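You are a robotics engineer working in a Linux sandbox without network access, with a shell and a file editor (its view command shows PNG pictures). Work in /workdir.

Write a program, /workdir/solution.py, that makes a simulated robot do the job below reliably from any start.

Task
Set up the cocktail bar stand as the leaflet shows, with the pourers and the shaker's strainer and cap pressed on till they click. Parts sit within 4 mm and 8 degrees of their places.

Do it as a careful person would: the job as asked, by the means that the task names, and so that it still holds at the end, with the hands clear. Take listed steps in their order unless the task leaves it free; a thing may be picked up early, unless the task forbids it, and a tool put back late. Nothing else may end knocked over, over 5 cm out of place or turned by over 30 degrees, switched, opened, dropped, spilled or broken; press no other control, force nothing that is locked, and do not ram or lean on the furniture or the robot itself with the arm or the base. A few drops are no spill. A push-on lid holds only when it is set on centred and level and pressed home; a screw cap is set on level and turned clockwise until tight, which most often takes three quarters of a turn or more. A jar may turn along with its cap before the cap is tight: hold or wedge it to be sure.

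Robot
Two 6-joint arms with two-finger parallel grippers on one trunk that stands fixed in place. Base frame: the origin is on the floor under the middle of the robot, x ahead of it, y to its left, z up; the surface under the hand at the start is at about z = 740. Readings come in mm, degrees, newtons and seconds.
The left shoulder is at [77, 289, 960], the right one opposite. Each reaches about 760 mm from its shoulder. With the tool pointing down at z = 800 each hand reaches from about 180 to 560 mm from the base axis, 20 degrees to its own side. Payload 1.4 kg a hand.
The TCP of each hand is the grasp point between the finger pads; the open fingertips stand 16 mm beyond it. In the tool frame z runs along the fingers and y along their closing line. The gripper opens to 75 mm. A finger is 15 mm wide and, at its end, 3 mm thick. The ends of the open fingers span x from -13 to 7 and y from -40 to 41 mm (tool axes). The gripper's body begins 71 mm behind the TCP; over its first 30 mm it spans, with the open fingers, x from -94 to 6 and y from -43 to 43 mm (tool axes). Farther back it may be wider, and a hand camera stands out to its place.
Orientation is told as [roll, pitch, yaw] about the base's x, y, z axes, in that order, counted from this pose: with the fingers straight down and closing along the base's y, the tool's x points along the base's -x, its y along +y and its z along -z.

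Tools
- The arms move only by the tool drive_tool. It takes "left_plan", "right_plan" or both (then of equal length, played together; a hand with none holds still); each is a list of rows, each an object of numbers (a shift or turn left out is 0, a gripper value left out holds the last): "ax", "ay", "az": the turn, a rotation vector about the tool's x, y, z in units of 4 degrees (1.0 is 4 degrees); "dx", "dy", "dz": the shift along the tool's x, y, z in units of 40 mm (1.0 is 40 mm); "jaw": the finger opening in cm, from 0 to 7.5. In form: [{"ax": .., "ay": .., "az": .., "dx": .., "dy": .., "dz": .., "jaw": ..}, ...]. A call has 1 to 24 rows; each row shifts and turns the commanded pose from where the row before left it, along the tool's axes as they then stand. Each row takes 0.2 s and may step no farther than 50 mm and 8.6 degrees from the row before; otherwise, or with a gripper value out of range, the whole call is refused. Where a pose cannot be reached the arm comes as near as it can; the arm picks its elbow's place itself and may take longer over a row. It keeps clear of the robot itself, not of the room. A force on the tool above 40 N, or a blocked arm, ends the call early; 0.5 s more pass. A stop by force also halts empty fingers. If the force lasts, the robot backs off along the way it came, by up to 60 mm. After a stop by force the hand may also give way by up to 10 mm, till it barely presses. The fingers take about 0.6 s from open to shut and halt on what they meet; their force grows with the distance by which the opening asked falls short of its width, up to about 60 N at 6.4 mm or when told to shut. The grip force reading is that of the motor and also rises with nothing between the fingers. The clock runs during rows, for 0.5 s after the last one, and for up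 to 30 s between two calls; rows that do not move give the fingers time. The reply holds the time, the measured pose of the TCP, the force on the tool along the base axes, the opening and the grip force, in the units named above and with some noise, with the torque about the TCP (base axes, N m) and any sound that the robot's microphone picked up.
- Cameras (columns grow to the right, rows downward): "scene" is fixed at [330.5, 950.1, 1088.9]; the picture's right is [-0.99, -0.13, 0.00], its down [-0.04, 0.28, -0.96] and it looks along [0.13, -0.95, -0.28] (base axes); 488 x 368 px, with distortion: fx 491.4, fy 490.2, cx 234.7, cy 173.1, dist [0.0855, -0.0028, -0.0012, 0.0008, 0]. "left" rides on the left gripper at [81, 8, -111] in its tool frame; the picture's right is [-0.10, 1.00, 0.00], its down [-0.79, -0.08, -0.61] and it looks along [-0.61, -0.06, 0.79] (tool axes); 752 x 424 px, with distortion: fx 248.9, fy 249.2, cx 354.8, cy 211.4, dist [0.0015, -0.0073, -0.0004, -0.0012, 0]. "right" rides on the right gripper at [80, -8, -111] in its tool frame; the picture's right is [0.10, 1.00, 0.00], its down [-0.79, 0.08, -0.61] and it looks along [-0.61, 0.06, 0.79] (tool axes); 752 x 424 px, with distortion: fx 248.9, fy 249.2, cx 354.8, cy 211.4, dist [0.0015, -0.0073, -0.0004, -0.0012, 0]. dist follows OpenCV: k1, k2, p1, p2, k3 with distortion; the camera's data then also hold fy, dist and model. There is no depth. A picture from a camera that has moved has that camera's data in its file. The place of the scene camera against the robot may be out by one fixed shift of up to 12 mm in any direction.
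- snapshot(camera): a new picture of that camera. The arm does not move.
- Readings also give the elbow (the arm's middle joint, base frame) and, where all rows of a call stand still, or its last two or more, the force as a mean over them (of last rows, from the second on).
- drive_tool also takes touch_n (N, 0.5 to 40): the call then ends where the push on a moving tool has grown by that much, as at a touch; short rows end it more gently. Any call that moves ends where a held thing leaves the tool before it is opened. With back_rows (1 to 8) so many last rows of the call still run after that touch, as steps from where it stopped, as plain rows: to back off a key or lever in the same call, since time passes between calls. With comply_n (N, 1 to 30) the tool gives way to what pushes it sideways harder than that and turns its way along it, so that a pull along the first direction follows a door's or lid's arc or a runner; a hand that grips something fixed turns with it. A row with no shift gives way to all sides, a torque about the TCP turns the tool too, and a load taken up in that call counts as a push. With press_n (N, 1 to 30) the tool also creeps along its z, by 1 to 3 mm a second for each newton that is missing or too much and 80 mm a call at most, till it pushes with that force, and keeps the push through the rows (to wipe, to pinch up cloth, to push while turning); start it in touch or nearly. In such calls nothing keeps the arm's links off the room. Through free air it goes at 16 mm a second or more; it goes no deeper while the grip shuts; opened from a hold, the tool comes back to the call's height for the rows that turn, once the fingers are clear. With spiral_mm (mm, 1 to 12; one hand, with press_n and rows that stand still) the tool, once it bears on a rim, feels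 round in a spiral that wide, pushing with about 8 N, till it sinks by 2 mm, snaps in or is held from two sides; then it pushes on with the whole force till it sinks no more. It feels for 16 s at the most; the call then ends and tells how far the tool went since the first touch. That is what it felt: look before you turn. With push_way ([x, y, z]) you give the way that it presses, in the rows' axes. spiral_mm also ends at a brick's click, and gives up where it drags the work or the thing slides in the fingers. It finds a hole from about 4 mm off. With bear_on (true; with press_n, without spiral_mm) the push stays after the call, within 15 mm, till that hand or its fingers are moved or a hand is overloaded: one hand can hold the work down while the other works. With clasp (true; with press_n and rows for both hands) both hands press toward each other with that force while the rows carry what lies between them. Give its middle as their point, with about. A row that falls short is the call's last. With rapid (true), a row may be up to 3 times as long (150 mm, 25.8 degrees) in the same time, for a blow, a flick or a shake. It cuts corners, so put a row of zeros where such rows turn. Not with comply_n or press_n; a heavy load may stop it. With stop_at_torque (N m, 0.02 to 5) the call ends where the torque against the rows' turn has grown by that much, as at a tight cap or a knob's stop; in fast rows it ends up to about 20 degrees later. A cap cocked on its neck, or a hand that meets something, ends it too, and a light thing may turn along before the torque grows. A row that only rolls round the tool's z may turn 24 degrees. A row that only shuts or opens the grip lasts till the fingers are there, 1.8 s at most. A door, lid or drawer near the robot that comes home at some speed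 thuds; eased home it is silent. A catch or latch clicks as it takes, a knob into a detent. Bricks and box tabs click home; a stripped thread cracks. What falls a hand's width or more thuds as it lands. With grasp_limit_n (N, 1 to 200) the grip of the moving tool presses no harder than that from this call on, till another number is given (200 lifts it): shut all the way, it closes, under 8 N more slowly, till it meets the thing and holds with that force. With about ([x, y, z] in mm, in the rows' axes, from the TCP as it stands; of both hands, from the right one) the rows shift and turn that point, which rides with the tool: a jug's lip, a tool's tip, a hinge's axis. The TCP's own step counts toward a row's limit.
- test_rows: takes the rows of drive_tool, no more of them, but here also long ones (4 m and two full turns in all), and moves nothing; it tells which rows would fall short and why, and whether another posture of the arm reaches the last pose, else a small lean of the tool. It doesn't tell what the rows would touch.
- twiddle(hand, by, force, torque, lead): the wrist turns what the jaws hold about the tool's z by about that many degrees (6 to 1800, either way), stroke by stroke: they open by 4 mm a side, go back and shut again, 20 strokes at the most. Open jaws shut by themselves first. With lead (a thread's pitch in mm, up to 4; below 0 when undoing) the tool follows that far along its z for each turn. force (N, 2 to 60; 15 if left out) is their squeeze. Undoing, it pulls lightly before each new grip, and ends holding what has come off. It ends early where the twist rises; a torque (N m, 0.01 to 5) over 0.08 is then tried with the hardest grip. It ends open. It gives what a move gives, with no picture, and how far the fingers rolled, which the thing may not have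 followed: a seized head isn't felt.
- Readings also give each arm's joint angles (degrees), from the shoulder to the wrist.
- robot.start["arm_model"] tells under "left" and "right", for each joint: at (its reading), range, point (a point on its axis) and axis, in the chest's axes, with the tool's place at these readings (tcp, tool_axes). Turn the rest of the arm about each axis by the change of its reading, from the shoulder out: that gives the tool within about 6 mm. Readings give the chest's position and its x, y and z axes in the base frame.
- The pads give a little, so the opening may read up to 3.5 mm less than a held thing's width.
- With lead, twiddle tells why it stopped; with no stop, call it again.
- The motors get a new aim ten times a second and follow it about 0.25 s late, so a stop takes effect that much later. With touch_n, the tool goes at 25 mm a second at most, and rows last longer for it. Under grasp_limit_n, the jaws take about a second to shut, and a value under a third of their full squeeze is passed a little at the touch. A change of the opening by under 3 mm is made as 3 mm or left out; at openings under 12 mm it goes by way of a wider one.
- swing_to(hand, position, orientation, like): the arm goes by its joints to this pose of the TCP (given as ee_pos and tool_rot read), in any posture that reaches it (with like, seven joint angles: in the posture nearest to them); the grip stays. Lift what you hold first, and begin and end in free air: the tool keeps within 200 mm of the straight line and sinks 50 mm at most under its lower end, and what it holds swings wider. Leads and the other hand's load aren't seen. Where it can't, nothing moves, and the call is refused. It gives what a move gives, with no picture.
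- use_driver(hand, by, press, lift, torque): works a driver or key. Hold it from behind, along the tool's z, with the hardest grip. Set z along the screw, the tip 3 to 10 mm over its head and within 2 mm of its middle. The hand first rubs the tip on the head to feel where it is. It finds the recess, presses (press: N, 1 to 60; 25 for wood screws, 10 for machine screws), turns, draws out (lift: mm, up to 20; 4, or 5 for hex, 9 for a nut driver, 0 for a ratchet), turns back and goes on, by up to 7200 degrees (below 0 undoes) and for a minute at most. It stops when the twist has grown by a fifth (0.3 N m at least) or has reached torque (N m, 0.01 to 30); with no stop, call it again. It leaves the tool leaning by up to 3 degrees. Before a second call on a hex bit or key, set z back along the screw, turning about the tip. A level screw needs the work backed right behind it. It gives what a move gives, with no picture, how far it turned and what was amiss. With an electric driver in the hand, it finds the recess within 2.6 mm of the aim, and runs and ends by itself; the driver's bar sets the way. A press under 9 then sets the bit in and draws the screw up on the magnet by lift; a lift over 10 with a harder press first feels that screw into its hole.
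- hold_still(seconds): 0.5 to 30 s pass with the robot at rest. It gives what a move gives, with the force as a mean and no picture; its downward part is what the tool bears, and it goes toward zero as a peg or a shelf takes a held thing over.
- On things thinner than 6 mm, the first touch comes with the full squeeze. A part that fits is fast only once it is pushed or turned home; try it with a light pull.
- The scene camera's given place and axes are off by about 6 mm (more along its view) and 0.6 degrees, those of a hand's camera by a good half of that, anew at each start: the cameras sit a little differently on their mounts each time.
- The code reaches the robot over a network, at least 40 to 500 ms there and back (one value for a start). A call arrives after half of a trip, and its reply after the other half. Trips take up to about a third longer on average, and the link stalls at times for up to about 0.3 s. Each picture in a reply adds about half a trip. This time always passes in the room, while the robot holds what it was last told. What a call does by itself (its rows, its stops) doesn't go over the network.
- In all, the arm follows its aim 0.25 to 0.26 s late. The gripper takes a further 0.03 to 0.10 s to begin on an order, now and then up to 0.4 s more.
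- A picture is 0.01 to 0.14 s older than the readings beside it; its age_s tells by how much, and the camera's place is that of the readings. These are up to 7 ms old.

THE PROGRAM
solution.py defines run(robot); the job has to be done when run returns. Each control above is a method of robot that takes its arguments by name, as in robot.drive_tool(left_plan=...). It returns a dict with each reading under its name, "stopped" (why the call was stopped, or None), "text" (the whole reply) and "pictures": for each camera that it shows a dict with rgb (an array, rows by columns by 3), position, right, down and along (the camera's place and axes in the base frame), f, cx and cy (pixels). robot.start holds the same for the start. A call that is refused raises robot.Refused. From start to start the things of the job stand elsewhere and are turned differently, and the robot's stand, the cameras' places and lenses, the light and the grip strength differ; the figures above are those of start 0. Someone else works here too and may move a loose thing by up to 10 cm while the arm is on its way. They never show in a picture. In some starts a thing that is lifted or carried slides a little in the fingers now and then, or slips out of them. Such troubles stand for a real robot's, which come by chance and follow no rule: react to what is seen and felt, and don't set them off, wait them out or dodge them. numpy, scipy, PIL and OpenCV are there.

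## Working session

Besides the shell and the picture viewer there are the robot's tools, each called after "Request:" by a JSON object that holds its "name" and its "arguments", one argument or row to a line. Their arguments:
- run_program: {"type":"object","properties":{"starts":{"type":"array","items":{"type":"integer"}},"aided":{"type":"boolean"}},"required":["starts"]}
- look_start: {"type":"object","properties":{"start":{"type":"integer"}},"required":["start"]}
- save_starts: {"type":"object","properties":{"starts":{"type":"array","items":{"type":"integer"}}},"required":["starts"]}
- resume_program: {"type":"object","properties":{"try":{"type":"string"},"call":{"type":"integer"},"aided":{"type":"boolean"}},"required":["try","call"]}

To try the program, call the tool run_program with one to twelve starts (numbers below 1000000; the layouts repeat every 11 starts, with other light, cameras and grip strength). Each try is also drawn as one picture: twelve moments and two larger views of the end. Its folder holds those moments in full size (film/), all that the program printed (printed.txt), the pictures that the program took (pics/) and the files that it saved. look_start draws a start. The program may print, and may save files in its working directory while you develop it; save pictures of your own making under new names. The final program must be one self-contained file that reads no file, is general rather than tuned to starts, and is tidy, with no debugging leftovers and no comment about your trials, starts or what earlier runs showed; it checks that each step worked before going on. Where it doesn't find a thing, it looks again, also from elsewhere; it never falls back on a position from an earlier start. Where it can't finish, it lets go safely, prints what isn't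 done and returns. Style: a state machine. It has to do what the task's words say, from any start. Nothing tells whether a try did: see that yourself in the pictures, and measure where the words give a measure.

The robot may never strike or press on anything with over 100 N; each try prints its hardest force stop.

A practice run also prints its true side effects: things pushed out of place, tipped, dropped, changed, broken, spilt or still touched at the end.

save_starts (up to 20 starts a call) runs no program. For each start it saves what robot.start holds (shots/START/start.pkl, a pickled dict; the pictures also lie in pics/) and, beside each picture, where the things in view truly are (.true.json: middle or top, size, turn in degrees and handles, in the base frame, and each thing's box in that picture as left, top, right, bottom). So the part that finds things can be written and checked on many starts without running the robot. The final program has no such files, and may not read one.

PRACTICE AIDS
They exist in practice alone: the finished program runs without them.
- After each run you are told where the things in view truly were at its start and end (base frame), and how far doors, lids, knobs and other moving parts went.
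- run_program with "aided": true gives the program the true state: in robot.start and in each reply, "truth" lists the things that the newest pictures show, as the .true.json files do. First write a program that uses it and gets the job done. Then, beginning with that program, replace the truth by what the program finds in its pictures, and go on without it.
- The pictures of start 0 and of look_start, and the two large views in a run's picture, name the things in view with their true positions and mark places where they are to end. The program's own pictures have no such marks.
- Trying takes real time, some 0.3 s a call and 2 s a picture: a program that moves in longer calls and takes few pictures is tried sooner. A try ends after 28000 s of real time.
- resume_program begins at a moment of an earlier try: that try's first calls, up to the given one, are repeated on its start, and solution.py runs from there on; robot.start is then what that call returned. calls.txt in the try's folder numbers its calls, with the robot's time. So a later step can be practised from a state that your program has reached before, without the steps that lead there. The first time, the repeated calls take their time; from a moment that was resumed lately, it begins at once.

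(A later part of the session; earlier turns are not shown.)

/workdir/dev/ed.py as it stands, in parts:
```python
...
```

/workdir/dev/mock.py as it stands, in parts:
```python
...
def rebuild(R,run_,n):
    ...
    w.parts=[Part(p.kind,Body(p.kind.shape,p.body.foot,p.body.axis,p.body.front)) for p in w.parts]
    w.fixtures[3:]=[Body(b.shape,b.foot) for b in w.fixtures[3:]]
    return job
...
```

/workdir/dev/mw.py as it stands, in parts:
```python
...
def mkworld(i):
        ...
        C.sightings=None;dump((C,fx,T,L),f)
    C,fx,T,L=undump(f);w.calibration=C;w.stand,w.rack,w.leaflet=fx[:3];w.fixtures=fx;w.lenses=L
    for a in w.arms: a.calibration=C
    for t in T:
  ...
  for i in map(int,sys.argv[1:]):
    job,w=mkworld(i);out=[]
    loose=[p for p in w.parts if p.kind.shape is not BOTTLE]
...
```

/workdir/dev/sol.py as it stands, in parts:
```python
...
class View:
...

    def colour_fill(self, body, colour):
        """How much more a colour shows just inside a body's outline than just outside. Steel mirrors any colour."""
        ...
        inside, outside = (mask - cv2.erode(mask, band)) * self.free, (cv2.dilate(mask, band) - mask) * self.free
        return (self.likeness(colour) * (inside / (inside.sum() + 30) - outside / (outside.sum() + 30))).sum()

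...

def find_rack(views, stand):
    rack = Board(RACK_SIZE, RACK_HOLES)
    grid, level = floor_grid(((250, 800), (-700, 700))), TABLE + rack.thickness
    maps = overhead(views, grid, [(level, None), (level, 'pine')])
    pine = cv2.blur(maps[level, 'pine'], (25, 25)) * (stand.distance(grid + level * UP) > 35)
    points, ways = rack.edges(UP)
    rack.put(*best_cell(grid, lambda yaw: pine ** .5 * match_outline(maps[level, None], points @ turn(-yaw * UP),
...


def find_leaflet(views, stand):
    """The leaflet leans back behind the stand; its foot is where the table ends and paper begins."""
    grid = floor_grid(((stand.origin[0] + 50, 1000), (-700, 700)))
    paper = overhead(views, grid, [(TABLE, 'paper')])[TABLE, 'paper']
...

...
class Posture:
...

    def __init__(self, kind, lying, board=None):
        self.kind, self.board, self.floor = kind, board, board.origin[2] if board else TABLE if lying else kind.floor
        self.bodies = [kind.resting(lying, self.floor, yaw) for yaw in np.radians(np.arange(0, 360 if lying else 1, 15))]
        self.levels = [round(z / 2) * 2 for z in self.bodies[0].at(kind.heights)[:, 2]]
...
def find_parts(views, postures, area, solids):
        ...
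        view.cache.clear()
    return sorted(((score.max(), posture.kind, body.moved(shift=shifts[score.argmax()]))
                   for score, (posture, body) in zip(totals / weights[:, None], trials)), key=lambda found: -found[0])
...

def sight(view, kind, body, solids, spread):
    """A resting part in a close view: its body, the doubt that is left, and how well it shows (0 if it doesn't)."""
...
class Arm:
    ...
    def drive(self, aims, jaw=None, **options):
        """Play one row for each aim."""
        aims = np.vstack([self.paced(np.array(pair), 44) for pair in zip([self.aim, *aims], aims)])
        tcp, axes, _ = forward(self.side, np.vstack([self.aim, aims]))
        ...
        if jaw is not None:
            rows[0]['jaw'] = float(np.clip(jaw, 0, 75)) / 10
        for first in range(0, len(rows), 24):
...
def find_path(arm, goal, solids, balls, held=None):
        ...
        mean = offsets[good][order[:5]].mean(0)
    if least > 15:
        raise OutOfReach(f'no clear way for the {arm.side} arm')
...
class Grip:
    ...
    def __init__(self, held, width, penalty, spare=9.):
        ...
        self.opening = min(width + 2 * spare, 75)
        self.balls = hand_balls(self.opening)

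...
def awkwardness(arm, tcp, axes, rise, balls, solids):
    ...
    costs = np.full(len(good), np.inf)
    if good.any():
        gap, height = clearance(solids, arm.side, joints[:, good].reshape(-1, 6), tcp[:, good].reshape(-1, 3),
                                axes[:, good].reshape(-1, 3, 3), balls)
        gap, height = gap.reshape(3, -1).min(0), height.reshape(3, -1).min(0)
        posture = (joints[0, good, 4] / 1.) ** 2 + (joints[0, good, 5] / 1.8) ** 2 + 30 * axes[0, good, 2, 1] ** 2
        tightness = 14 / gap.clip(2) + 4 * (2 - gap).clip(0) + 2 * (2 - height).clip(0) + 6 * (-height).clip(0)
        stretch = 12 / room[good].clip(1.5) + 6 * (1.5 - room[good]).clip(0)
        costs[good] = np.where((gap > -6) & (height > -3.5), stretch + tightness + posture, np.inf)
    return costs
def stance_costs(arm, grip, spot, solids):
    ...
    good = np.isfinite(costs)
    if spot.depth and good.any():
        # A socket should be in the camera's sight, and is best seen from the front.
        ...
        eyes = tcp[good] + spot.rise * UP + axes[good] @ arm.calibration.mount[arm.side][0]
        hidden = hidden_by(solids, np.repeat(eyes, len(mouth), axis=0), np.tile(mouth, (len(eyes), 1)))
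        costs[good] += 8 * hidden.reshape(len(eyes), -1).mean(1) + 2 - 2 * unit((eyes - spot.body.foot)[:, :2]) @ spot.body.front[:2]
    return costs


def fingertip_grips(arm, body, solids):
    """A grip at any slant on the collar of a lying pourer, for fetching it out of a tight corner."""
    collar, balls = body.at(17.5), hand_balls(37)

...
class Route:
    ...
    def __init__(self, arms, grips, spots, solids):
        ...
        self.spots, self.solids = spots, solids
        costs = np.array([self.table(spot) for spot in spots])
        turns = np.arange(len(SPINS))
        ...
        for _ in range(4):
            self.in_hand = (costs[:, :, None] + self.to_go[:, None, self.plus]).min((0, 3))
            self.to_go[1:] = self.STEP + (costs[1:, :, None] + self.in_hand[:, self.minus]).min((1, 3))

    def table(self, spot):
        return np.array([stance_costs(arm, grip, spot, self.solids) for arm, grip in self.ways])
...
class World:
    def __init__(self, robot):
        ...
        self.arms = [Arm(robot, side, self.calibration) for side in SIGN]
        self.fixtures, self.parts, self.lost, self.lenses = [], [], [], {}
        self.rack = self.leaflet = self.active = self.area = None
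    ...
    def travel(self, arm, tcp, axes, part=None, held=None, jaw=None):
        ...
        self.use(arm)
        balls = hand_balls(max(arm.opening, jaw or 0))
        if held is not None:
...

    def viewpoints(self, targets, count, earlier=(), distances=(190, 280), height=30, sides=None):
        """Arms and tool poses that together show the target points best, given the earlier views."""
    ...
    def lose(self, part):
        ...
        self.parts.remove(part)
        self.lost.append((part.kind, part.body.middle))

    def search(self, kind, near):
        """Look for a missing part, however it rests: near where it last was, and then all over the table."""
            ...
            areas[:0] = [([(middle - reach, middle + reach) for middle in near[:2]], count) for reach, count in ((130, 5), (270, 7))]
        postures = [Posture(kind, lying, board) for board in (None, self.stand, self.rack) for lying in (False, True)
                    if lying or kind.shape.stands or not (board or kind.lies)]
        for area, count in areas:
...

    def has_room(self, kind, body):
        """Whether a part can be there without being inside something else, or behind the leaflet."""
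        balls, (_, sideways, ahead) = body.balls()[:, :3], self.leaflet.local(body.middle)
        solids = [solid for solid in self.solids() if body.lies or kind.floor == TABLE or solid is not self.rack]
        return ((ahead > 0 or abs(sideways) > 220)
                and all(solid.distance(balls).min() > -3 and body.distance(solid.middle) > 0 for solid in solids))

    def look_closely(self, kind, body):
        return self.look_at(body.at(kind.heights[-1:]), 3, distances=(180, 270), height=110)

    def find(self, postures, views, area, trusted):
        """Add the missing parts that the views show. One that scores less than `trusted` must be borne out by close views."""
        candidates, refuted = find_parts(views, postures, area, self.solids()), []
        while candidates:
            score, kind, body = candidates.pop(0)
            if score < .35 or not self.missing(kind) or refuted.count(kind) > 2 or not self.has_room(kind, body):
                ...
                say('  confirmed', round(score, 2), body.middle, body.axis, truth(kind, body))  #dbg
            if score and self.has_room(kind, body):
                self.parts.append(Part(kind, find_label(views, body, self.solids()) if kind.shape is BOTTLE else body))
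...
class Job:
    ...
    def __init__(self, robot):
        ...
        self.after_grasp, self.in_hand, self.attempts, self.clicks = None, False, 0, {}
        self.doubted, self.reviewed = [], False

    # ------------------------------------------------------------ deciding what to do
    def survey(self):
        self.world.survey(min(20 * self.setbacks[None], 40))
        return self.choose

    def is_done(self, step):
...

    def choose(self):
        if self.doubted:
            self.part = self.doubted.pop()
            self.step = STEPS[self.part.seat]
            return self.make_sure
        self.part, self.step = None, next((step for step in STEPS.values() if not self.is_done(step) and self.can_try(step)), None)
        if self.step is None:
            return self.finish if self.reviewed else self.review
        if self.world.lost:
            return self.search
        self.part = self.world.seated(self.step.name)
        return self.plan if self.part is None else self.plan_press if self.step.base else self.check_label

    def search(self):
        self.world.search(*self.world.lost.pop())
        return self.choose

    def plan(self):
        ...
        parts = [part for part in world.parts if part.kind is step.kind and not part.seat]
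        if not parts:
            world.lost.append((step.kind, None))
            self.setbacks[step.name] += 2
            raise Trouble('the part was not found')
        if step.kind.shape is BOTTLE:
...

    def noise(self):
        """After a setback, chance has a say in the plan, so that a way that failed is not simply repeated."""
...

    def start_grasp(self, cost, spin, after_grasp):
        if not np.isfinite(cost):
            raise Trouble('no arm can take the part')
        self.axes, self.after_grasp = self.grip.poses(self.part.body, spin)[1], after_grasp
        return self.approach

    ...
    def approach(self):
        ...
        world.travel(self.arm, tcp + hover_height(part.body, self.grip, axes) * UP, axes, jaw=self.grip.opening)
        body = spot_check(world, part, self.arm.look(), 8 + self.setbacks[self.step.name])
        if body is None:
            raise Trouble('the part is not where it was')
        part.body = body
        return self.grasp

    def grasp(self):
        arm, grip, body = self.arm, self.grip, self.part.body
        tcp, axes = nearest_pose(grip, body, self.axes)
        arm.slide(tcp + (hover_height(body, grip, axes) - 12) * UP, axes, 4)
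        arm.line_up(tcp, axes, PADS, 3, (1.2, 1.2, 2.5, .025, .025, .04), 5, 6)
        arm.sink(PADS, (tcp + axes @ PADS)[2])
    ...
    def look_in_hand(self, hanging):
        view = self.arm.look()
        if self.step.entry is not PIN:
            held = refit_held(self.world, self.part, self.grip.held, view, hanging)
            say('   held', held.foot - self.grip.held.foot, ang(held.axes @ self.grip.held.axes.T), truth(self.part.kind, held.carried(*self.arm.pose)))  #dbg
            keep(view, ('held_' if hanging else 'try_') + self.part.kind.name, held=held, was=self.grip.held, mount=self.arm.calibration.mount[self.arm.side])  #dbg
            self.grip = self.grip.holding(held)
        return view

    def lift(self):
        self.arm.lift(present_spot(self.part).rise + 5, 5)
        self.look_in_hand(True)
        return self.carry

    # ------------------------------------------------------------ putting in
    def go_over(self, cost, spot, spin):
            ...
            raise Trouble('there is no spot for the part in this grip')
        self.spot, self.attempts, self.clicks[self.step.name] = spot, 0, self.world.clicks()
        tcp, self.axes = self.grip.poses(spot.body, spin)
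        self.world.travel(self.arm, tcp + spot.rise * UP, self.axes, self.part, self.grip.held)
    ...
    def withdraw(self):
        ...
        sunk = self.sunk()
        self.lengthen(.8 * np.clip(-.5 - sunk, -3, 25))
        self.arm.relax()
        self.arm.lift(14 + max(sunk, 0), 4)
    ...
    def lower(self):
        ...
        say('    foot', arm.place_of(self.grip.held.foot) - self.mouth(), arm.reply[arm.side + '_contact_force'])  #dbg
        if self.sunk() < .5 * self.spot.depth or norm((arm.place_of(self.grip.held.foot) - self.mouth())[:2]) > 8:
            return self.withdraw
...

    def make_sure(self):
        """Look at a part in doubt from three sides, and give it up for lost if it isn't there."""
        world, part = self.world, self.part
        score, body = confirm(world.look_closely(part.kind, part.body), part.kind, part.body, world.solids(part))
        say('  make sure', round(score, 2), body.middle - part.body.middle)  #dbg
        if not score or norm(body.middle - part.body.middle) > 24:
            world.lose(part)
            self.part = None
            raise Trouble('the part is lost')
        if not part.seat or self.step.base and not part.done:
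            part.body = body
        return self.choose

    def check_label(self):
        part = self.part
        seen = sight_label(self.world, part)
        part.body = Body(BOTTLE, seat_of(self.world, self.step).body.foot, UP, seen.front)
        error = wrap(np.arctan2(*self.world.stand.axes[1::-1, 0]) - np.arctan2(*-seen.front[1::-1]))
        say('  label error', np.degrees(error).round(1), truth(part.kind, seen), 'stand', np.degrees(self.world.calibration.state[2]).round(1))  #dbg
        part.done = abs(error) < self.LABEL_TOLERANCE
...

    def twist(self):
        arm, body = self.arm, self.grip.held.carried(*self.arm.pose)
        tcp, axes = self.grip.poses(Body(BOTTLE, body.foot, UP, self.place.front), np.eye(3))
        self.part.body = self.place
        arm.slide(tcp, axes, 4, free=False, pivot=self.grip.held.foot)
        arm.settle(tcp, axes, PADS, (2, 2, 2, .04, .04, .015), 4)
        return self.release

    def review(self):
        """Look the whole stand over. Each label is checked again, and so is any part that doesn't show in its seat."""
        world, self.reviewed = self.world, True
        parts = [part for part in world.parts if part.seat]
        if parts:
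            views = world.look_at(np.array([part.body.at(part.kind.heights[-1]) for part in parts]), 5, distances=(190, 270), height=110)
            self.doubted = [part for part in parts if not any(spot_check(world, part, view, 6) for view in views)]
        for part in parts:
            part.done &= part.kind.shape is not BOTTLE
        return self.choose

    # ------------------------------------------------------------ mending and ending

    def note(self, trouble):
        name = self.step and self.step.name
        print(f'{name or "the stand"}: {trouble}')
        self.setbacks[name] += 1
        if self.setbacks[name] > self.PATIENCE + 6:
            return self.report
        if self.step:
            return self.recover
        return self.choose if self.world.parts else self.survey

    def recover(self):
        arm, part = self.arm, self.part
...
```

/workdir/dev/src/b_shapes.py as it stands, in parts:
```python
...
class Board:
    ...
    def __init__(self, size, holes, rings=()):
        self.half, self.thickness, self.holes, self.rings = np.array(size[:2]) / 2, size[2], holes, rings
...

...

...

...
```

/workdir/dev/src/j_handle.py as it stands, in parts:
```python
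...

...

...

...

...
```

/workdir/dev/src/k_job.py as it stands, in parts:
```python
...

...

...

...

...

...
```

```bash
cd /workdir/dev; cp -r src src_bak3; python3 - <<'E'
from ed import sub
def between(f,a,b,new):
    import glob
    f=glob.glob(f'src/{f}_*.py')[0];s=open(f).read();i=s.index(a);j=s.index(b,i+1) if b else len(s);open(f,'w').write(s[:i]+new+s[j:])
between('b','def hand_balls','    balls += [(x, y, -82','''def hand_balls(*openings):
    """Balls (x, y, z, radius) in tool axes that fill the fingers at each opening, the gripper's body and the camera."""
    balls, faces = [], [(sign, opening / 2) for sign in (1, -1) for opening in openings]
    for z in (14.7, 9, 3, -4, -12, -22, -34, -47, -60):
        radius = finger_thickness(z) / 2
        count = int((FINGER_FRONT - finger_back(z)) / max(6, 2 * radius)) + 2
        balls += [(x, sign * (face + radius), z, radius) for sign, face in faces
                  for x in np.linspace(FINGER_FRONT - radius, finger_back(z) + radius, count)]
    balls += [(-94, sign * (face + 10), -66, 12) for sign, face in faces]
''')
sub('h','self.balls = hand_balls(self.opening)','self.balls = hand_balls(self.opening, width) if spare else hand_balls(width)')
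sub('h',"self.balls = hand_balls(self.opening, width) if spare else hand_balls(width)","self.balls = hand_balls(self.opening, width)")
sub('h','hand_balls(37)','hand_balls(37, 20)')
sub('h','''        costs[good] += 8 * hidden.reshape(len(eyes), -1).mean(1) + 2 - 2 * unit((eyes - spot.body.foot)[:, :2]) @ spot.body.front[:2]
''','''        costs[good] += 8 * hidden.reshape(len(eyes), -1).mean(1)
        costs[good] += (2 - 2 * unit((eyes - spot.body.foot)[:, :2]) @ spot.body.front[:2]) * (spot.depth > 0)
''')
between('h','    if spot.depth and good.any():','        hidden = ','''    if good.any():
        # The spot should be in the camera's sight; a socket is best seen from the front.
        if spot.depth:
            marks = spot.body.at(spot.depth + 3) + (spot.body.shape.profile[0, 1] + 3) * heading(np.arange(4) * np.pi / 2)
        else:
            marks = spot.body.at(np.array([.4, .9]) * spot.body.shape.length) + 6 * UP
        eyes = tcp[good] + (spot.rise if spot.depth else rise[good]) * UP + axes[good] @ arm.calibration.mount[arm.side][0]
''')
sub('h',"hidden_by(solids, np.repeat(eyes, len(mouth), axis=0), np.tile(mouth, (len(eyes), 1)))","hidden_by(solids, np.repeat(eyes, len(marks), axis=0), np.tile(marks, (len(eyes), 1)))")
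sub('h','''    def table(self, spot):''','''    def stop_short(self):
        """Go only as far as a spare spot for now."""
        self.to_go[0] = np.inf
        self.in_hand = self.onward()
        return self

    def onward(self):
        return (self.costs[:, :, None] + self.to_go[:, None, self.plus]).min((0, 3))

    def table(self, spot):''')
sub('h',"        costs = np.array([self.table(spot) for spot in spots])","        self.costs = np.array([self.table(spot) for spot in spots])")
sub('h',"self.in_hand = (costs[:, :, None] + self.to_go[:, None, self.plus]).min((0, 3))","self.in_hand = self.onward()")
sub('h',"self.STEP + (costs[1:, :, None]","self.STEP + (self.costs[1:, :, None]")
# jaw timing
sub('f','''        """Play one row for each aim."""
''','''        """Play one row for each aim. The fingers close to `jaw` at the start, or open to it at the end."""
        opens = jaw is not None and jaw > self.opening + 2
        if opens and len(aims) > 1:
            aims = [*aims, aims[-1]]
''')
sub('f',"rows[0]['jaw']","rows[-opens]['jaw']")
sub('f',"opens = jaw is not None and jaw > self.opening + 2","opens = int(jaw is not None and jaw > self.opening + 2)")
sub('i',"balls = hand_balls(max(arm.opening, jaw or 0))","balls = hand_balls(min(arm.opening, jaw or 75))")
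sub('g',"if least > 15:","if least > 12:")
# sight
between('c','    def colour_fill','        mask, band','''    def colour_fill(self, body, colour, against):
        """How well a colour shows just inside a body's outline, less `against` times how well just outside."""
        if colour == 'steel':
            return .25
''')
sub('c',"(inside / (inside.sum() + 30) - outside / (outside.sum() + 30))","(inside / (inside.sum() + 30) - against * outside / (outside.sum() + 30))")
sub('j',"masked.colour_fill(body, part.kind.colour)","masked.colour_fill(body, part.kind.colour, 1)")
between('e','def sight(',None,'''def in_sight(view, points, solids):
    return view.shows(points) & ~hidden_by(solids, view.eye, points)


def sight(view, kind, body, solids, spread):
    """A resting part in a close view: its body, the doubt that is left, and how well it shows (0 if it doesn't)."""
    pivot = body.at(kind.heights[-1])
    seen, information, _ = fit_body(view, body, spread, pivot, lambda points: hidden_by(solids, view.eye, points), (4, 3, 2, 1.2))
    points, ways = seen.edges(view.eye)
    good, shift = in_sight(view, points, solids), (seen.at(kind.heights[-1]) - pivot)[:2]
    if good.sum() < 8 or shift @ np.linalg.solve(spread[3:5, 3:5], shift) > 3.5 ** 2:
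        say('    sight none', good.sum(), shift)  #dbg
        return body, spread, 0.
    outline = dot(sample(view.edge_field(1.2), view.project(points[good])), doubled(view.normals(points[good], ways[good])))
    score = outline.sum() / max(good.sum(), len(good) / 3) * np.clip(view.colour_fill(seen, kind.colour, .4) / .4, 0, 1)
    say('    sight', seen.middle - body.middle, ang(seen.axes @ body.axes.T), round(score, 2), truth(kind, seen))  #dbg
    keep(view, 'sight_' + kind.name, body=seen, was=body, solids=solids)  #dbg
    return seen, np.linalg.inv(np.linalg.inv(spread) + information), score * (score > .09)


def confirm(views, kind, body, solids):
    """Fit a part in each view, within what the ones before allow. Gives how well they show it (0 unless two do) and its body."""
    def fit(order, loose):
        now, spread, scores = body, resting_spread(body, loose), []
        for view in order:
            seen, left, score = sight(view, kind, now, solids, spread)
            if score:
                now, spread = seen, left + np.diag([.004] * 3 + [2., 2., 1.5]) ** 2
                scores.append(score)
        return sum(scores) * (len(scores) > 1), now

    with quiet():  #dbg
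      return max((fit(views[k:] + views[:k], loose) for k in range(max(len(views), 1)) for loose in (1, 2)), key=lambda fit: fit[0])
''')
sub('e','''    def __init__(self, kind, lying, board=None):
        self.kind, self.board, self.floor = kind, board, board.origin[2] if board else TABLE if lying else kind.floor
''','''    def __init__(self, kind, lying, board=None, likelihood=1.):
        self.kind, self.board, self.floor = kind, board, board.origin[2] if board else TABLE if lying else kind.floor
        self.likelihood = 1. if lying == kind.lies and not board else likelihood
''')
sub('e',"(score.max(), posture.kind, body.moved","(score.max() * posture.likelihood, posture.kind, body.moved")
sub('e','''def find_rack(views, stand):
    rack = Board(RACK_SIZE, RACK_HOLES)
''','''def place_board(board, grid, edges, weight, yaws):
    """The x, y and yaw with which a board, given at the origin, best fits an overhead edge map."""
    points, ways = board.edges(UP)
    return best_cell(grid, lambda yaw: weight * match_outline(edges, points @ turn(-yaw * UP), ways @ turn(-yaw * UP)), yaws)


def find_rack(views, stand):
    rack = Board(RACK_SIZE, RACK_HOLES)
''')
between('e',"    points, ways = rack.edges(UP)","\n\ndef find_leaflet","    return rack.put(*place_board(rack, grid, maps[level, None], pine ** .5, np.radians(np.arange(-60, 61, 1.5))))\n")
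# world
sub('i',"self.fixtures, self.parts, self.lost, self.lenses = [], [], [], {}","self.fixtures, self.parts, self.lost, self.strayed, self.lenses = [], [], [], set(), {}")
sub('i','''        self.lost.append((part.kind, part.body.middle))
''','''        self.lost.append((part.kind, part.body.middle))
        self.strayed.add(part.kind)
''')
sub('i','''        postures = [Posture(kind, lying, board) for board in (None, self.stand, self.rack) for lying in (False, True)
''','''        postures = [Posture(kind, lying, board, .9 if kind in self.strayed else .4)
                    for board in (None, self.stand, self.rack) for lying in (False, True)
''')
between('i',"    def has_room","    def find(",'''    def has_room(self, kind, body):
        """Whether a part can be there without being inside something else. The leaflet's pale border mimics a lying stirrer."""
        balls, (_, sideways, ahead) = body.balls()[:, :3], self.leaflet.local(body.middle)
        solids = [solid for solid in self.solids() if body.lies or kind.floor == TABLE or solid is not self.rack]
        return ((ahead > 28 * (kind.shape is STIRRER) or abs(sideways) > 220)
                and all(solid.distance(balls).min() > -3 and body.distance(solid.middle) > 0 for solid in solids))

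    def look_closely(self, kind, body):
        views = []
        for distances in ((180, 270), (260, 400)):
            if len(views) < 3:
                views += self.look_at(body.at(kind.heights[-1:]), 3 - len(views), distances=distances, height=110)
        return views

''')
sub('i',"            if score and self.has_room(kind, body):","            if score > .33 and self.has_room(kind, body):")
sub('i','''    def viewpoints(''','''    def move_stand(self, x, y, yaw):
        origin, axes = self.stand.origin, self.stand.axes
        self.stand.put(x, y, yaw)
        for part in self.parts:
            if part.seat:
                part.body = part.body.moved(self.stand.axes @ axes.T, self.stand.origin - origin, origin)

    def follow_stand(self, views, but=None, held=None):
        """Move the stand, with its parts, if the views show it clearly better elsewhere. Tells whether they do."""
        def fits():
            return np.array([np.r_[twist, found] for twist, _, found in (self.fit_stand(view, but, held) for view in views)])

        origin, level, yaw = self.stand.origin, self.stand.origin[2], self.stand.yaw
        before, grid = fits()[:, 6].mean(), floor_grid([(middle - 300, middle + 300) for middle in origin[:2]])
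        self.move_stand(*place_board(Board(STAND_SIZE, STAND_HOLES, STAND_RINGS), grid, overhead(views, grid, [(level, None)])[level, None],
                                     norm((grid - origin)[..., :2]) < 120, yaw + np.radians(np.arange(-21, 22, 1.5))))
        twist = np.average(fits()[:, :6], axis=0, weights=fits()[:, 6] ** 3 + 1e-9)
        self.move_stand(*(self.stand.origin + twist[3:])[:2], self.stand.yaw + twist[2])
        moved = fits()[:, 6].mean() > 1.2 * before + .06 and norm(self.stand.origin - origin) + 150 * abs(self.stand.yaw - yaw) > 6
        say('    follow stand', moved, round(before, 2), fits()[:, 6].mean().round(2), self.stand.origin - origin, round(57.3 * (self.stand.yaw - yaw), 1))  #dbg
        if not moved:
            self.move_stand(*origin[:2], yaw)
        return moved

    def viewpoints(''')
sub('i','''        twist = np.average(fits()[:, :6], axis=0, weights=fits()[:, 6] ** 3 + 1e-9)
''','''        rough = fits()
        twist = np.average(rough[:, :6], axis=0, weights=rough[:, 6] ** 3 + 1e-9)
''')
sub('b','''        self.origin, self.axes = np.array([x, y, floor + self.thickness]), turn(yaw * UP)
''','''        self.origin, self.axes, self.yaw = np.array([x, y, floor + self.thickness]), turn(yaw * UP), yaw
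''')
sub('b',"self.origin, self.axes, self.reach = np.zeros(3), np.eye(3), norm(np.r_[self.half, self.thickness])","self.origin, self.axes, self.yaw, self.reach = np.zeros(3), np.eye(3), 0., norm(np.r_[self.half, self.thickness])")
# handling
sub('j','''def refit_held(world, part, held, view, hanging):
    """Where a part sits in the hand, in the tool's frame. One that is `hanging` there may have slid down."""''','''def refit_held(world, part, held, view, proof):
    """Where a part sits in the hand, in the tool's frame. It is taken to have slid if that fits `proof` times as well."""''')
sub('j','''    if hanging:
        slid = max((fit(held.moved(shift=slide * down[3:]), spread + 4 * np.outer(down, down)) for slide in range(5, 36, 5)),
                   key=lambda fit: fit[0])
        if slid[0] > 1.5 * score:''','''    if proof:
        slid = max((fit(held.moved(shift=slide * down[3:]), spread + 4 * np.outer(down, down)) for slide in range(-15, 36, 5) if slide),
                   key=lambda fit: fit[0])
        if slid[0] > proof * score:''')
between('j','def stand_shift','    if spot.rim:','''def find_place(world, part, spot, held, view):
    """The body that the held part will be in its socket, where this view shows that."""
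    twist, _, found = world.fit_stand(view, part, held)
    shift = (twist[3:] + np.cross(twist[:3], spot.body.foot - world.stand.origin)) * (found > .15)
    say('    stand', shift, round(found, 2))  #dbg
    if found < .3 and world.follow_stand([view], part, held):
        raise Trouble('the stand has been moved')
''')
s=open('src/j_handle.py').read()
open('src/j_handle.py','w').write(s+'''

def square_up(world, view):
    """Pose a view anew, so that it shows the stand in its known place."""
    twist, _, found = world.fit_stand(view)
    if found > .2:
        back = turn(-twist[:3])
        view.eye, view.axes = world.stand.origin + back @ (view.eye - world.stand.origin - twist[3:]), back @ view.axes
    return found > .2
''')
sub('k',"POURER: side_grips(POURER, 17.2, (62, 70, 78)","POURER: side_grips(POURER, 19, (62, 70, 78)")
sub('k','''SEATED_GRIPS = {POURER: press_grips(POURER, 32.5, 5), STRAINER: press_grips(STRAINER, 34, 28), CAP: press_grips(CAP, 27, 0),
                BOTTLE: GRIPS[BOTTLE]}''','''SEATED_GRIPS = {**GRIPS, POURER: press_grips(POURER, 32.5, 5), STRAINER: press_grips(STRAINER, 34, 28), CAP: press_grips(CAP, 27, 0)}''')
sub('k','''        rim = world.seated(step.base).body
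''','''        rim = (world.seated(step.base) or seat_of(world, STEPS[step.base])).body
''')
s=open('src/k_job.py').read()
open('src/k_job.py','w').write(s+'''

def walled_in(world, part):
    """Whether the parts that go on the stand before this one will make it much harder to pick up."""
    earlier = itertools.takewhile(lambda step: step.kind is not part.kind, STEPS.values())
    now = world.obstacles(part)
    later, grips = now + [seat_of(world, step).body for step in earlier], GRIPS[part.kind.shape]
    if world.stand.distance(part.body.middle) > 170:
        return False
    if part.kind.shape is POURER:
        grips = grips + [grip for arm in world.arms for solids in (now, later) for grip in fingertip_grips(arm, part.body, solids)]
    first, then = (min(stance_costs(arm, grip, present_spot(part), solids).min() for arm in world.arms for grip in grips)
                   for solids in (now, later))
    say('  walled', part.kind.name, part.body.middle, round(first, 1), round(then, 1))  #dbg
    return then > first + 3
''')
# machine
sub('l','''        self.doubted, self.reviewed = [], False
''','''        self.to_fetch, self.doubted, self.askew, self.reviews, self.early, self.misjudged = [], [], [], 0, False, False
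''')
sub('l','''        self.world.survey(min(20 * self.setbacks[None], 40))
''','''        self.world.survey(min(20 * self.setbacks[None], 40))
        self.to_fetch = [part for part in self.world.parts if walled_in(self.world, part)]
''')
between('l',"    def choose(self):","    def search(self)",'''    def choose(self):
        self.early = bool(self.to_fetch)
        for parts, state in ((self.to_fetch, self.plan_fetch), (self.doubted, self.make_sure), (self.askew, self.plan_straighten)):
            if parts:
                self.part = parts.pop()
                self.step = next(step for step in STEPS.values() if step.kind is self.part.kind and self.part.seat in (None, step.name))
                return state
        self.part, self.step = None, next((step for step in STEPS.values() if not self.is_done(step) and self.can_try(step)), None)
        if self.step is None:
            return self.review if self.reviews < 3 else self.finish
        if self.world.lost:
            return self.search
        self.part = self.world.seated(self.step.name)
        return self.plan if self.part is None else self.plan_press if self.step.base else self.check_label

''')
sub('l','''    def noise(self):''','''    def any_route(self):
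        route = routes(self.world, self.step, self.part, True)
        return route.stop_short() if self.early else route

    def plan_fetch(self):
        """Bring a part out from behind the stand while the stand is still bare."""
        self.route = self.any_route()
        cost, self.arm, self.grip, spin = self.route.first_pick(present_spot(self.part), 0)
        say('fetch', self.part.kind.name, 'cost', round(cost, 1), self.arm.side, 'axis', self.grip.held.axis, 'at', self.part.body.middle)  #dbg
        return self.start_grasp(cost, spin, self.lift)

    def noise(self):''')
sub('l','''    def start_grasp(''','''    def plan_straighten(self):
        self.place = Body(self.part.kind.shape, seat_of(self.world, self.step).body.foot, UP, self.part.body.front)
        return self.plan_in_seat(self.place, self.twist)

    def start_grasp(''')
sub('l','''        body = spot_check(world, part, self.arm.look(), 8 + self.setbacks[self.step.name])
        if body is None:
            raise Trouble('the part is not where it was')
        part.body = body
        return self.grasp
''','''        view = self.arm.look()
        body = spot_check(world, part, view, 9 + self.setbacks[self.step.name])
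        if body is None and in_sight(view, part.body.edges(view.eye)[0], world.solids(part)).mean() > .3:
            raise Trouble('the part is not where it was')
        part.body = body or part.body
        return self.grasp
''')
sub('l',"refit_held(self.world, self.part, self.grip.held, view, hanging)","refit_held(self.world, self.part, self.grip.held, view, hanging * (1.15 if self.misjudged else 1.5))")
sub('l','''        self.spot, self.attempts, self.clicks[self.step.name] = spot, 0, self.world.clicks()
''','''        self.spot, self.attempts, self.misjudged, self.clicks[self.step.name] = spot, 0, False, self.world.clicks()
''')
sub('l','''        self.lengthen(.8 * np.clip(-.5 - sunk, -3, 25))
''','''        self.misjudged = not -5 < sunk < self.spot.depth + 4
        self.lengthen(.8 * np.clip(-.5 - sunk, -3, 5))
''')
sub('l',"        if self.sunk() < .5 * self.spot.depth or norm((arm.place_of(self.grip.held.foot) - self.mouth())[:2]) > 8:","        off = norm((arm.place_of(self.grip.held.foot) - self.mouth())[:2])\n        if off > 9 or not self.step.entry.enough * self.spot.depth < self.sunk() < self.spot.depth + 7:")
sub('k',"Later tries aim off by multiples of `stride`.","Later tries aim off by multiples of `stride`.\n    The part is in once it has sunk by the share `enough` of the socket's depth.")
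sub('k',"def __init__(self, tilt, short, drag, pull, push, stride):","def __init__(self, tilt, short, drag, pull, push, stride, enough=.5):")
sub('k',"np.radians(tilt), short, drag, pull, push, stride\n","np.radians(tilt), short, drag, pull, push, stride\n        self.enough = enough\n")
sub('k',"Entry(20, 3, 3.5, .4, 2.5, 3.5)","Entry(20, 3, 3.5, .4, 2.5, 3.5, .36)")
between('l',"    def make_sure(self):","    def check_label",'''    def make_sure(self):
        """Look at a part in doubt from three sides, and give it up for lost if it isn't there."""
        world, part = self.world, self.part
        views = world.look_closely(part.kind, part.body)
        if len(views) < 2:
            return self.choose
        if part.seat:
            world.follow_stand(views)
        score, body = confirm(views, part.kind, part.body, world.solids(part))
        say('  make sure', round(score, 2), body.middle - part.body.middle, truth(part.kind, body))  #dbg
        if not score or norm(body.middle - part.body.middle) > (16 if part.seat else 24):
            world.lose(part)
            self.part = None
            raise Trouble('the part is lost')
        if not part.seat or self.step.base and not part.done:
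            part.body = body
        return self.choose

''')
sub('l',"wrap(np.arctan2(*self.world.stand.axes[1::-1, 0]) - np.arctan2(*-seen.front[1::-1]))","wrap(self.world.stand.yaw - np.arctan2(*-seen.front[1::-1]))")
between('l',"    def twist(self):","    # ------------------------------------------------------------ mending",'''    def twist(self):
        """Turn a seated part to face as `place` does. It is raised a little, which also frees one that is wedged askew."""
        arm, foot = self.arm, self.grip.held.foot
        tcp, axes = self.grip.poses(Body(self.part.kind.shape, arm.place_of(foot), UP, self.place.front), np.eye(3))
        self.part.body = self.place
        arm.slide(tcp + 3 * UP, axes, 4, free=False, pivot=foot)
        arm.settle(tcp + 2 * UP, axes, PADS, (2, 2, 2.5, .04, .04, .015), 4)
        return self.release

    def review(self):
        """Look the whole stand over for parts that are missing or askew. The first time, each label is checked again."""
        world, parts = self.world, [part for part in self.world.parts if part.seat]
        self.reviews += 1
        if not parts:
            return self.finish
        views = world.look_at(np.array([part.body.at(part.kind.heights[-1]) for part in parts]), 5, distances=(190, 270), height=110)
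        world.follow_stand(views)
        squared = [view for view in views if square_up(world, view)]
        for part in parts:
            step = STEPS[part.seat]
            part.body = Body(part.kind.shape, seat_of(world, step).body.foot, UP, part.body.front)
            score, body = confirm(squared, part.kind, part.body, world.solids(part))
            say('  review', part.seat, round(score, 2), body.middle - part.body.middle, truth(part.kind, part.body))  #dbg
            if not score:
                self.doubted.append(part)
            elif step.entry is WELL and norm((body.middle - part.body.middle)[:2]) > 4:
                self.askew.append(part)
            part.done &= self.reviews > 1 or part.kind.shape is not BOTTLE
        self.reviewed_at = self.grasps
        return self.choose

''')
sub('l',"return self.review if self.reviews < 3 else self.finish","return self.review if self.disturbed and self.reviews < 4 else self.finish")
sub('l',"        self.reviewed_at = self.grasps\n","")
sub('l',"        self.reviews += 1\n","        self.reviews, self.disturbed = self.reviews + 1, False\n")
sub('l',"self.reviews, self.early, self.misjudged = [], [], [], 0, False, False\n","self.reviews = [], [], [], 0\n        self.early = self.misjudged = self.disturbed = False\n")
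sub('l',"        tcp, axes = nearest_pose(grip, body, self.axes)\n        arm.slide(tcp + (hover","        tcp, axes = nearest_pose(grip, body, self.axes)\n        self.disturbed = True\n        arm.slide(tcp + (hover")
sub('l','''        self.look_in_hand(True)
        return self.carry if setbacks % 2''','''        self.look_in_hand(True)
        self.route = self.any_route()
        return self.carry if setbacks % 2''')
sub('l',"        if not parts:\n            return self.finish\n        views = world.look_at(np.array([part.body.at(part.kind.heights[-1]) for part in parts]), 5, distances=(190, 270), height=110)\n",
 "        views = parts and world.look_at(np.array([part.body.at(part.kind.heights[-1]) for part in parts]), 5, distances=(190, 270), height=110)\n        if not views:\n            return self.finish\n")
E
head -24 src/a_kin.py; cat >> harness.py <<'E'
import contextlib
@contextlib.contextmanager
def quiet():
    a,b=sol.say,sol.keep;n=[0]
    def k(*x,**y):
        n[0]+=1
        if n[0]<=3: b(*x,**y)
    sol.say,sol.keep=(lambda *x:0),k
    try: yield
    finally: sol.say,sol.keep=a,b
sol.quiet=quiet
E
cat build.py
```

```text
import contextlib
import copy

import cv2
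import numpy as np
from scipy.spatial import ConvexHull
from scipy.spatial.transform import Rotation

cv2.setNumThreads(1)
RNG = np.random.default_rng(0)
UP = np.array([0., 0., 1.])

# ---------------------------------------------------------------- the arms' geometry (mm, radians)

SIGN = {'left': 1, 'right': -1}
UPPER_ARM, FOREARM, FOREARM_BEND, WRIST = 264., 252.26, np.radians(13.76), 74.
WRIST_TO_TCP = np.array([44., 0., 166.3])
JOINT_LOW = np.radians([-148, -88, 2, -88, -88, -118])
JOINT_HIGH = np.radians([148, 118, 175, 88, 88, 118])
FINGERS_DOWN = np.diag([-1., 1., -1.])


def unit(v):
    return v / np.maximum(np.linalg.norm(v, axis=-1, keepdims=True), 1e-9)
import glob,os
_s=''.join(open(f).read() for f in sorted(glob.glob('/workdir/dev/src/[a-z]_*.py')))
if not os.path.exists('/workdir/dev/sol.py') or open('/workdir/dev/sol.py').read()!=_s:
    open(f'/tmp/sol{os.getpid()}.py','w').write(_s);os.system(f'cp /tmp/sol{os.getpid()}.py /workdir/dev/.sol{os.getpid()} && mv /workdir/dev/.sol{os.getpid()} /workdir/dev/sol.py')
```

```bash
cd /workdir/dev; python3 - <<'E'
from ed import sub
sub('a','import copy\n','import copy\nimport itertools\n')
sub('e',"    with quiet():  #dbg\n      return max(","    return max(")
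sub('l',"        self.axes, self.after_grasp = self.grip.poses(self.part.body, spin)[1], after_grasp\n","        self.axes, self.after_grasp, self.spot = self.grip.poses(self.part.body, spin)[1], after_grasp, None\n")
sub('l','''            if not score:
                self.doubted.append(part)''','''            if not score and not step.base:
                self.doubted.append(part)''')
s=open('harness.py').read()
s+='''_confirm=sol.confirm
def confirm(*a):
    with quiet(): return _confirm(*a)
sol.confirm=confirm
'''
open('harness.py','w').write(s)
s=open('mock.py').read()
s=s.replace("    w.fixtures[3:]=[Body","    w.strayed=set();w.stand.yaw=w.calibration.state[2];job.to_fetch=[p for p in w.parts if p.kind.shape is POURER][:1]\n    w.fixtures[3:]=[Body")
open('mock.py','w').write(s)
s=open('mw.py').read()
s=s.replace("w.lenses=L\n","w.lenses=L;w.stand.yaw=C.state[2]\n")
s=s[:s.index("    job,w=mkworld(i);out=[]")]+"    job,w=mkworld(i);sol.say=lambda *a:print(*a[1:],end=' | ') if a[-1]>6 else 0;print(i,[walled_in(w,p) for p in w.parts].count(True),flush=True)\n"
open('mw.py','w').write(s)
E
python3 build.py; export OMP_NUM_THREADS=1 OPENBLAS_NUM_THREADS=1; (timeout 500 ./py mock.py 036_start3 65 3 0.02 > /tmp/m1.txt 2>&1 &  ./py mw.py 0 1 2 3 4 5 6 7 8 9 10 2>&1 | cut -c1-300; wait); tail -12 /tmp/m1.txt | cut -c1-200; head -3 /tmp/m1.txt | cut -c1-200
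```

```text
pourer [595.  -91.6 749.8] 10.9 10.9 | pourer [ 602.  -220.9  749.8] 6.7 6.7 | 0 0
1 0
pourer [610.5 -44.7 749.8] 10.2 24.9 | 2 1
pourer [ 564.5 -101.7  749.8] 6.6 6.6 | 3 0
pourer [602.9 118.5 749.8] 5.7 9.5 | 4 1
pourer [491.2 -61.5 749.8] 9.5 9.5 | 5 0
pourer [630.8 -40.1 749.8] 6.4 6.4 | 6 0
7 0
pourer [646.6  37.2 749.8] 7.1 7.1 | 8 0
pourer [606.5 -48.9 749.8] 15.6 15.6 | 9 0
pourer [406.3  53.3 749.8] 7.7 7.7 | pourer [651.6 -17.1 749.8] 29.8 29.8 | 10 0
green 920 make_sure choose
pick 3 927 make_sure choose
red 934 make_sure choose
pick 4 940 make_sure choose
muddler 946 make_sure choose
pick 1: slip
pick 1 956 make_sure recover make_sure choose
pick 2 962 make_sure choose
jar 969 make_sure choose
orange: slip
orange 981 make_sure recover make_sure choose
The stand is set up.
None 65 choose
orange pourer 92 plan_fetch approach grasp lift carry set_down release inspect make_sure choose
orange 121 plan approach grasp lift carry insert lower release inspect choose
```

```bash
cd /workdir; ls; ls dev; wc -l dev/src/*; cat solution.py; df -h /workdir | tail -1; ls runs | tail -8
```

```text
dev
pics
runs
shots
solution.py
start0
v
__pycache__
ba.py
ba_007_start4.pkl
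build.py
cal.pkl
crop.py
du.py
dv.py
e1.py
e2.py
e3.py
e4.py
e5.py
e6.py
ed.py
fitarm.py
fitstand.py
harness.py
ih.py
kin0.py
lg.sh
lib0.py
lib1.py
lib2.py
m.py
mkcal.py
mock.py
mont.py
mw.py
ov.py
pk.py
pl.py
pool.py
pool2.py
pv.py
py
sn.py
sol.py
src
src_bak1
src_bak2
src_bak3
st.py
st_007_start4.pkl
sw.py
t.py
t1.py
t2.py
t3.py
t4.py
t5.py
tl.py
tr.py
truecam.py
use.sh
x1.py
x10.py
x2.py
x3.py
x4.py
x5.py
x6.py
x7.py
x8.py
x9.py
   118 dev/src/a_kin.py
   290 dev/src/b_shapes.py
   174 dev/src/c_view.py
   164 dev/src/d_calib.py
   227 dev/src/e_find.py
   228 dev/src/f_move.py
    67 dev/src/g_room.py
   152 dev/src/h_plan.py
   245 dev/src/i_world.py
   140 dev/src/j_handle.py
   146 dev/src/k_job.py
   472 dev/src/l_machine.py
  2423 total
import sys
sys.path.insert(0,'/workdir/dev')
from x7 import run
# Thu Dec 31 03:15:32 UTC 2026
/dev/vda        252G  8.3G   73G  11% /
036_start0
036_start1
036_start3
036_start4
037_start0
037_start2
037_start3
037_start4
```

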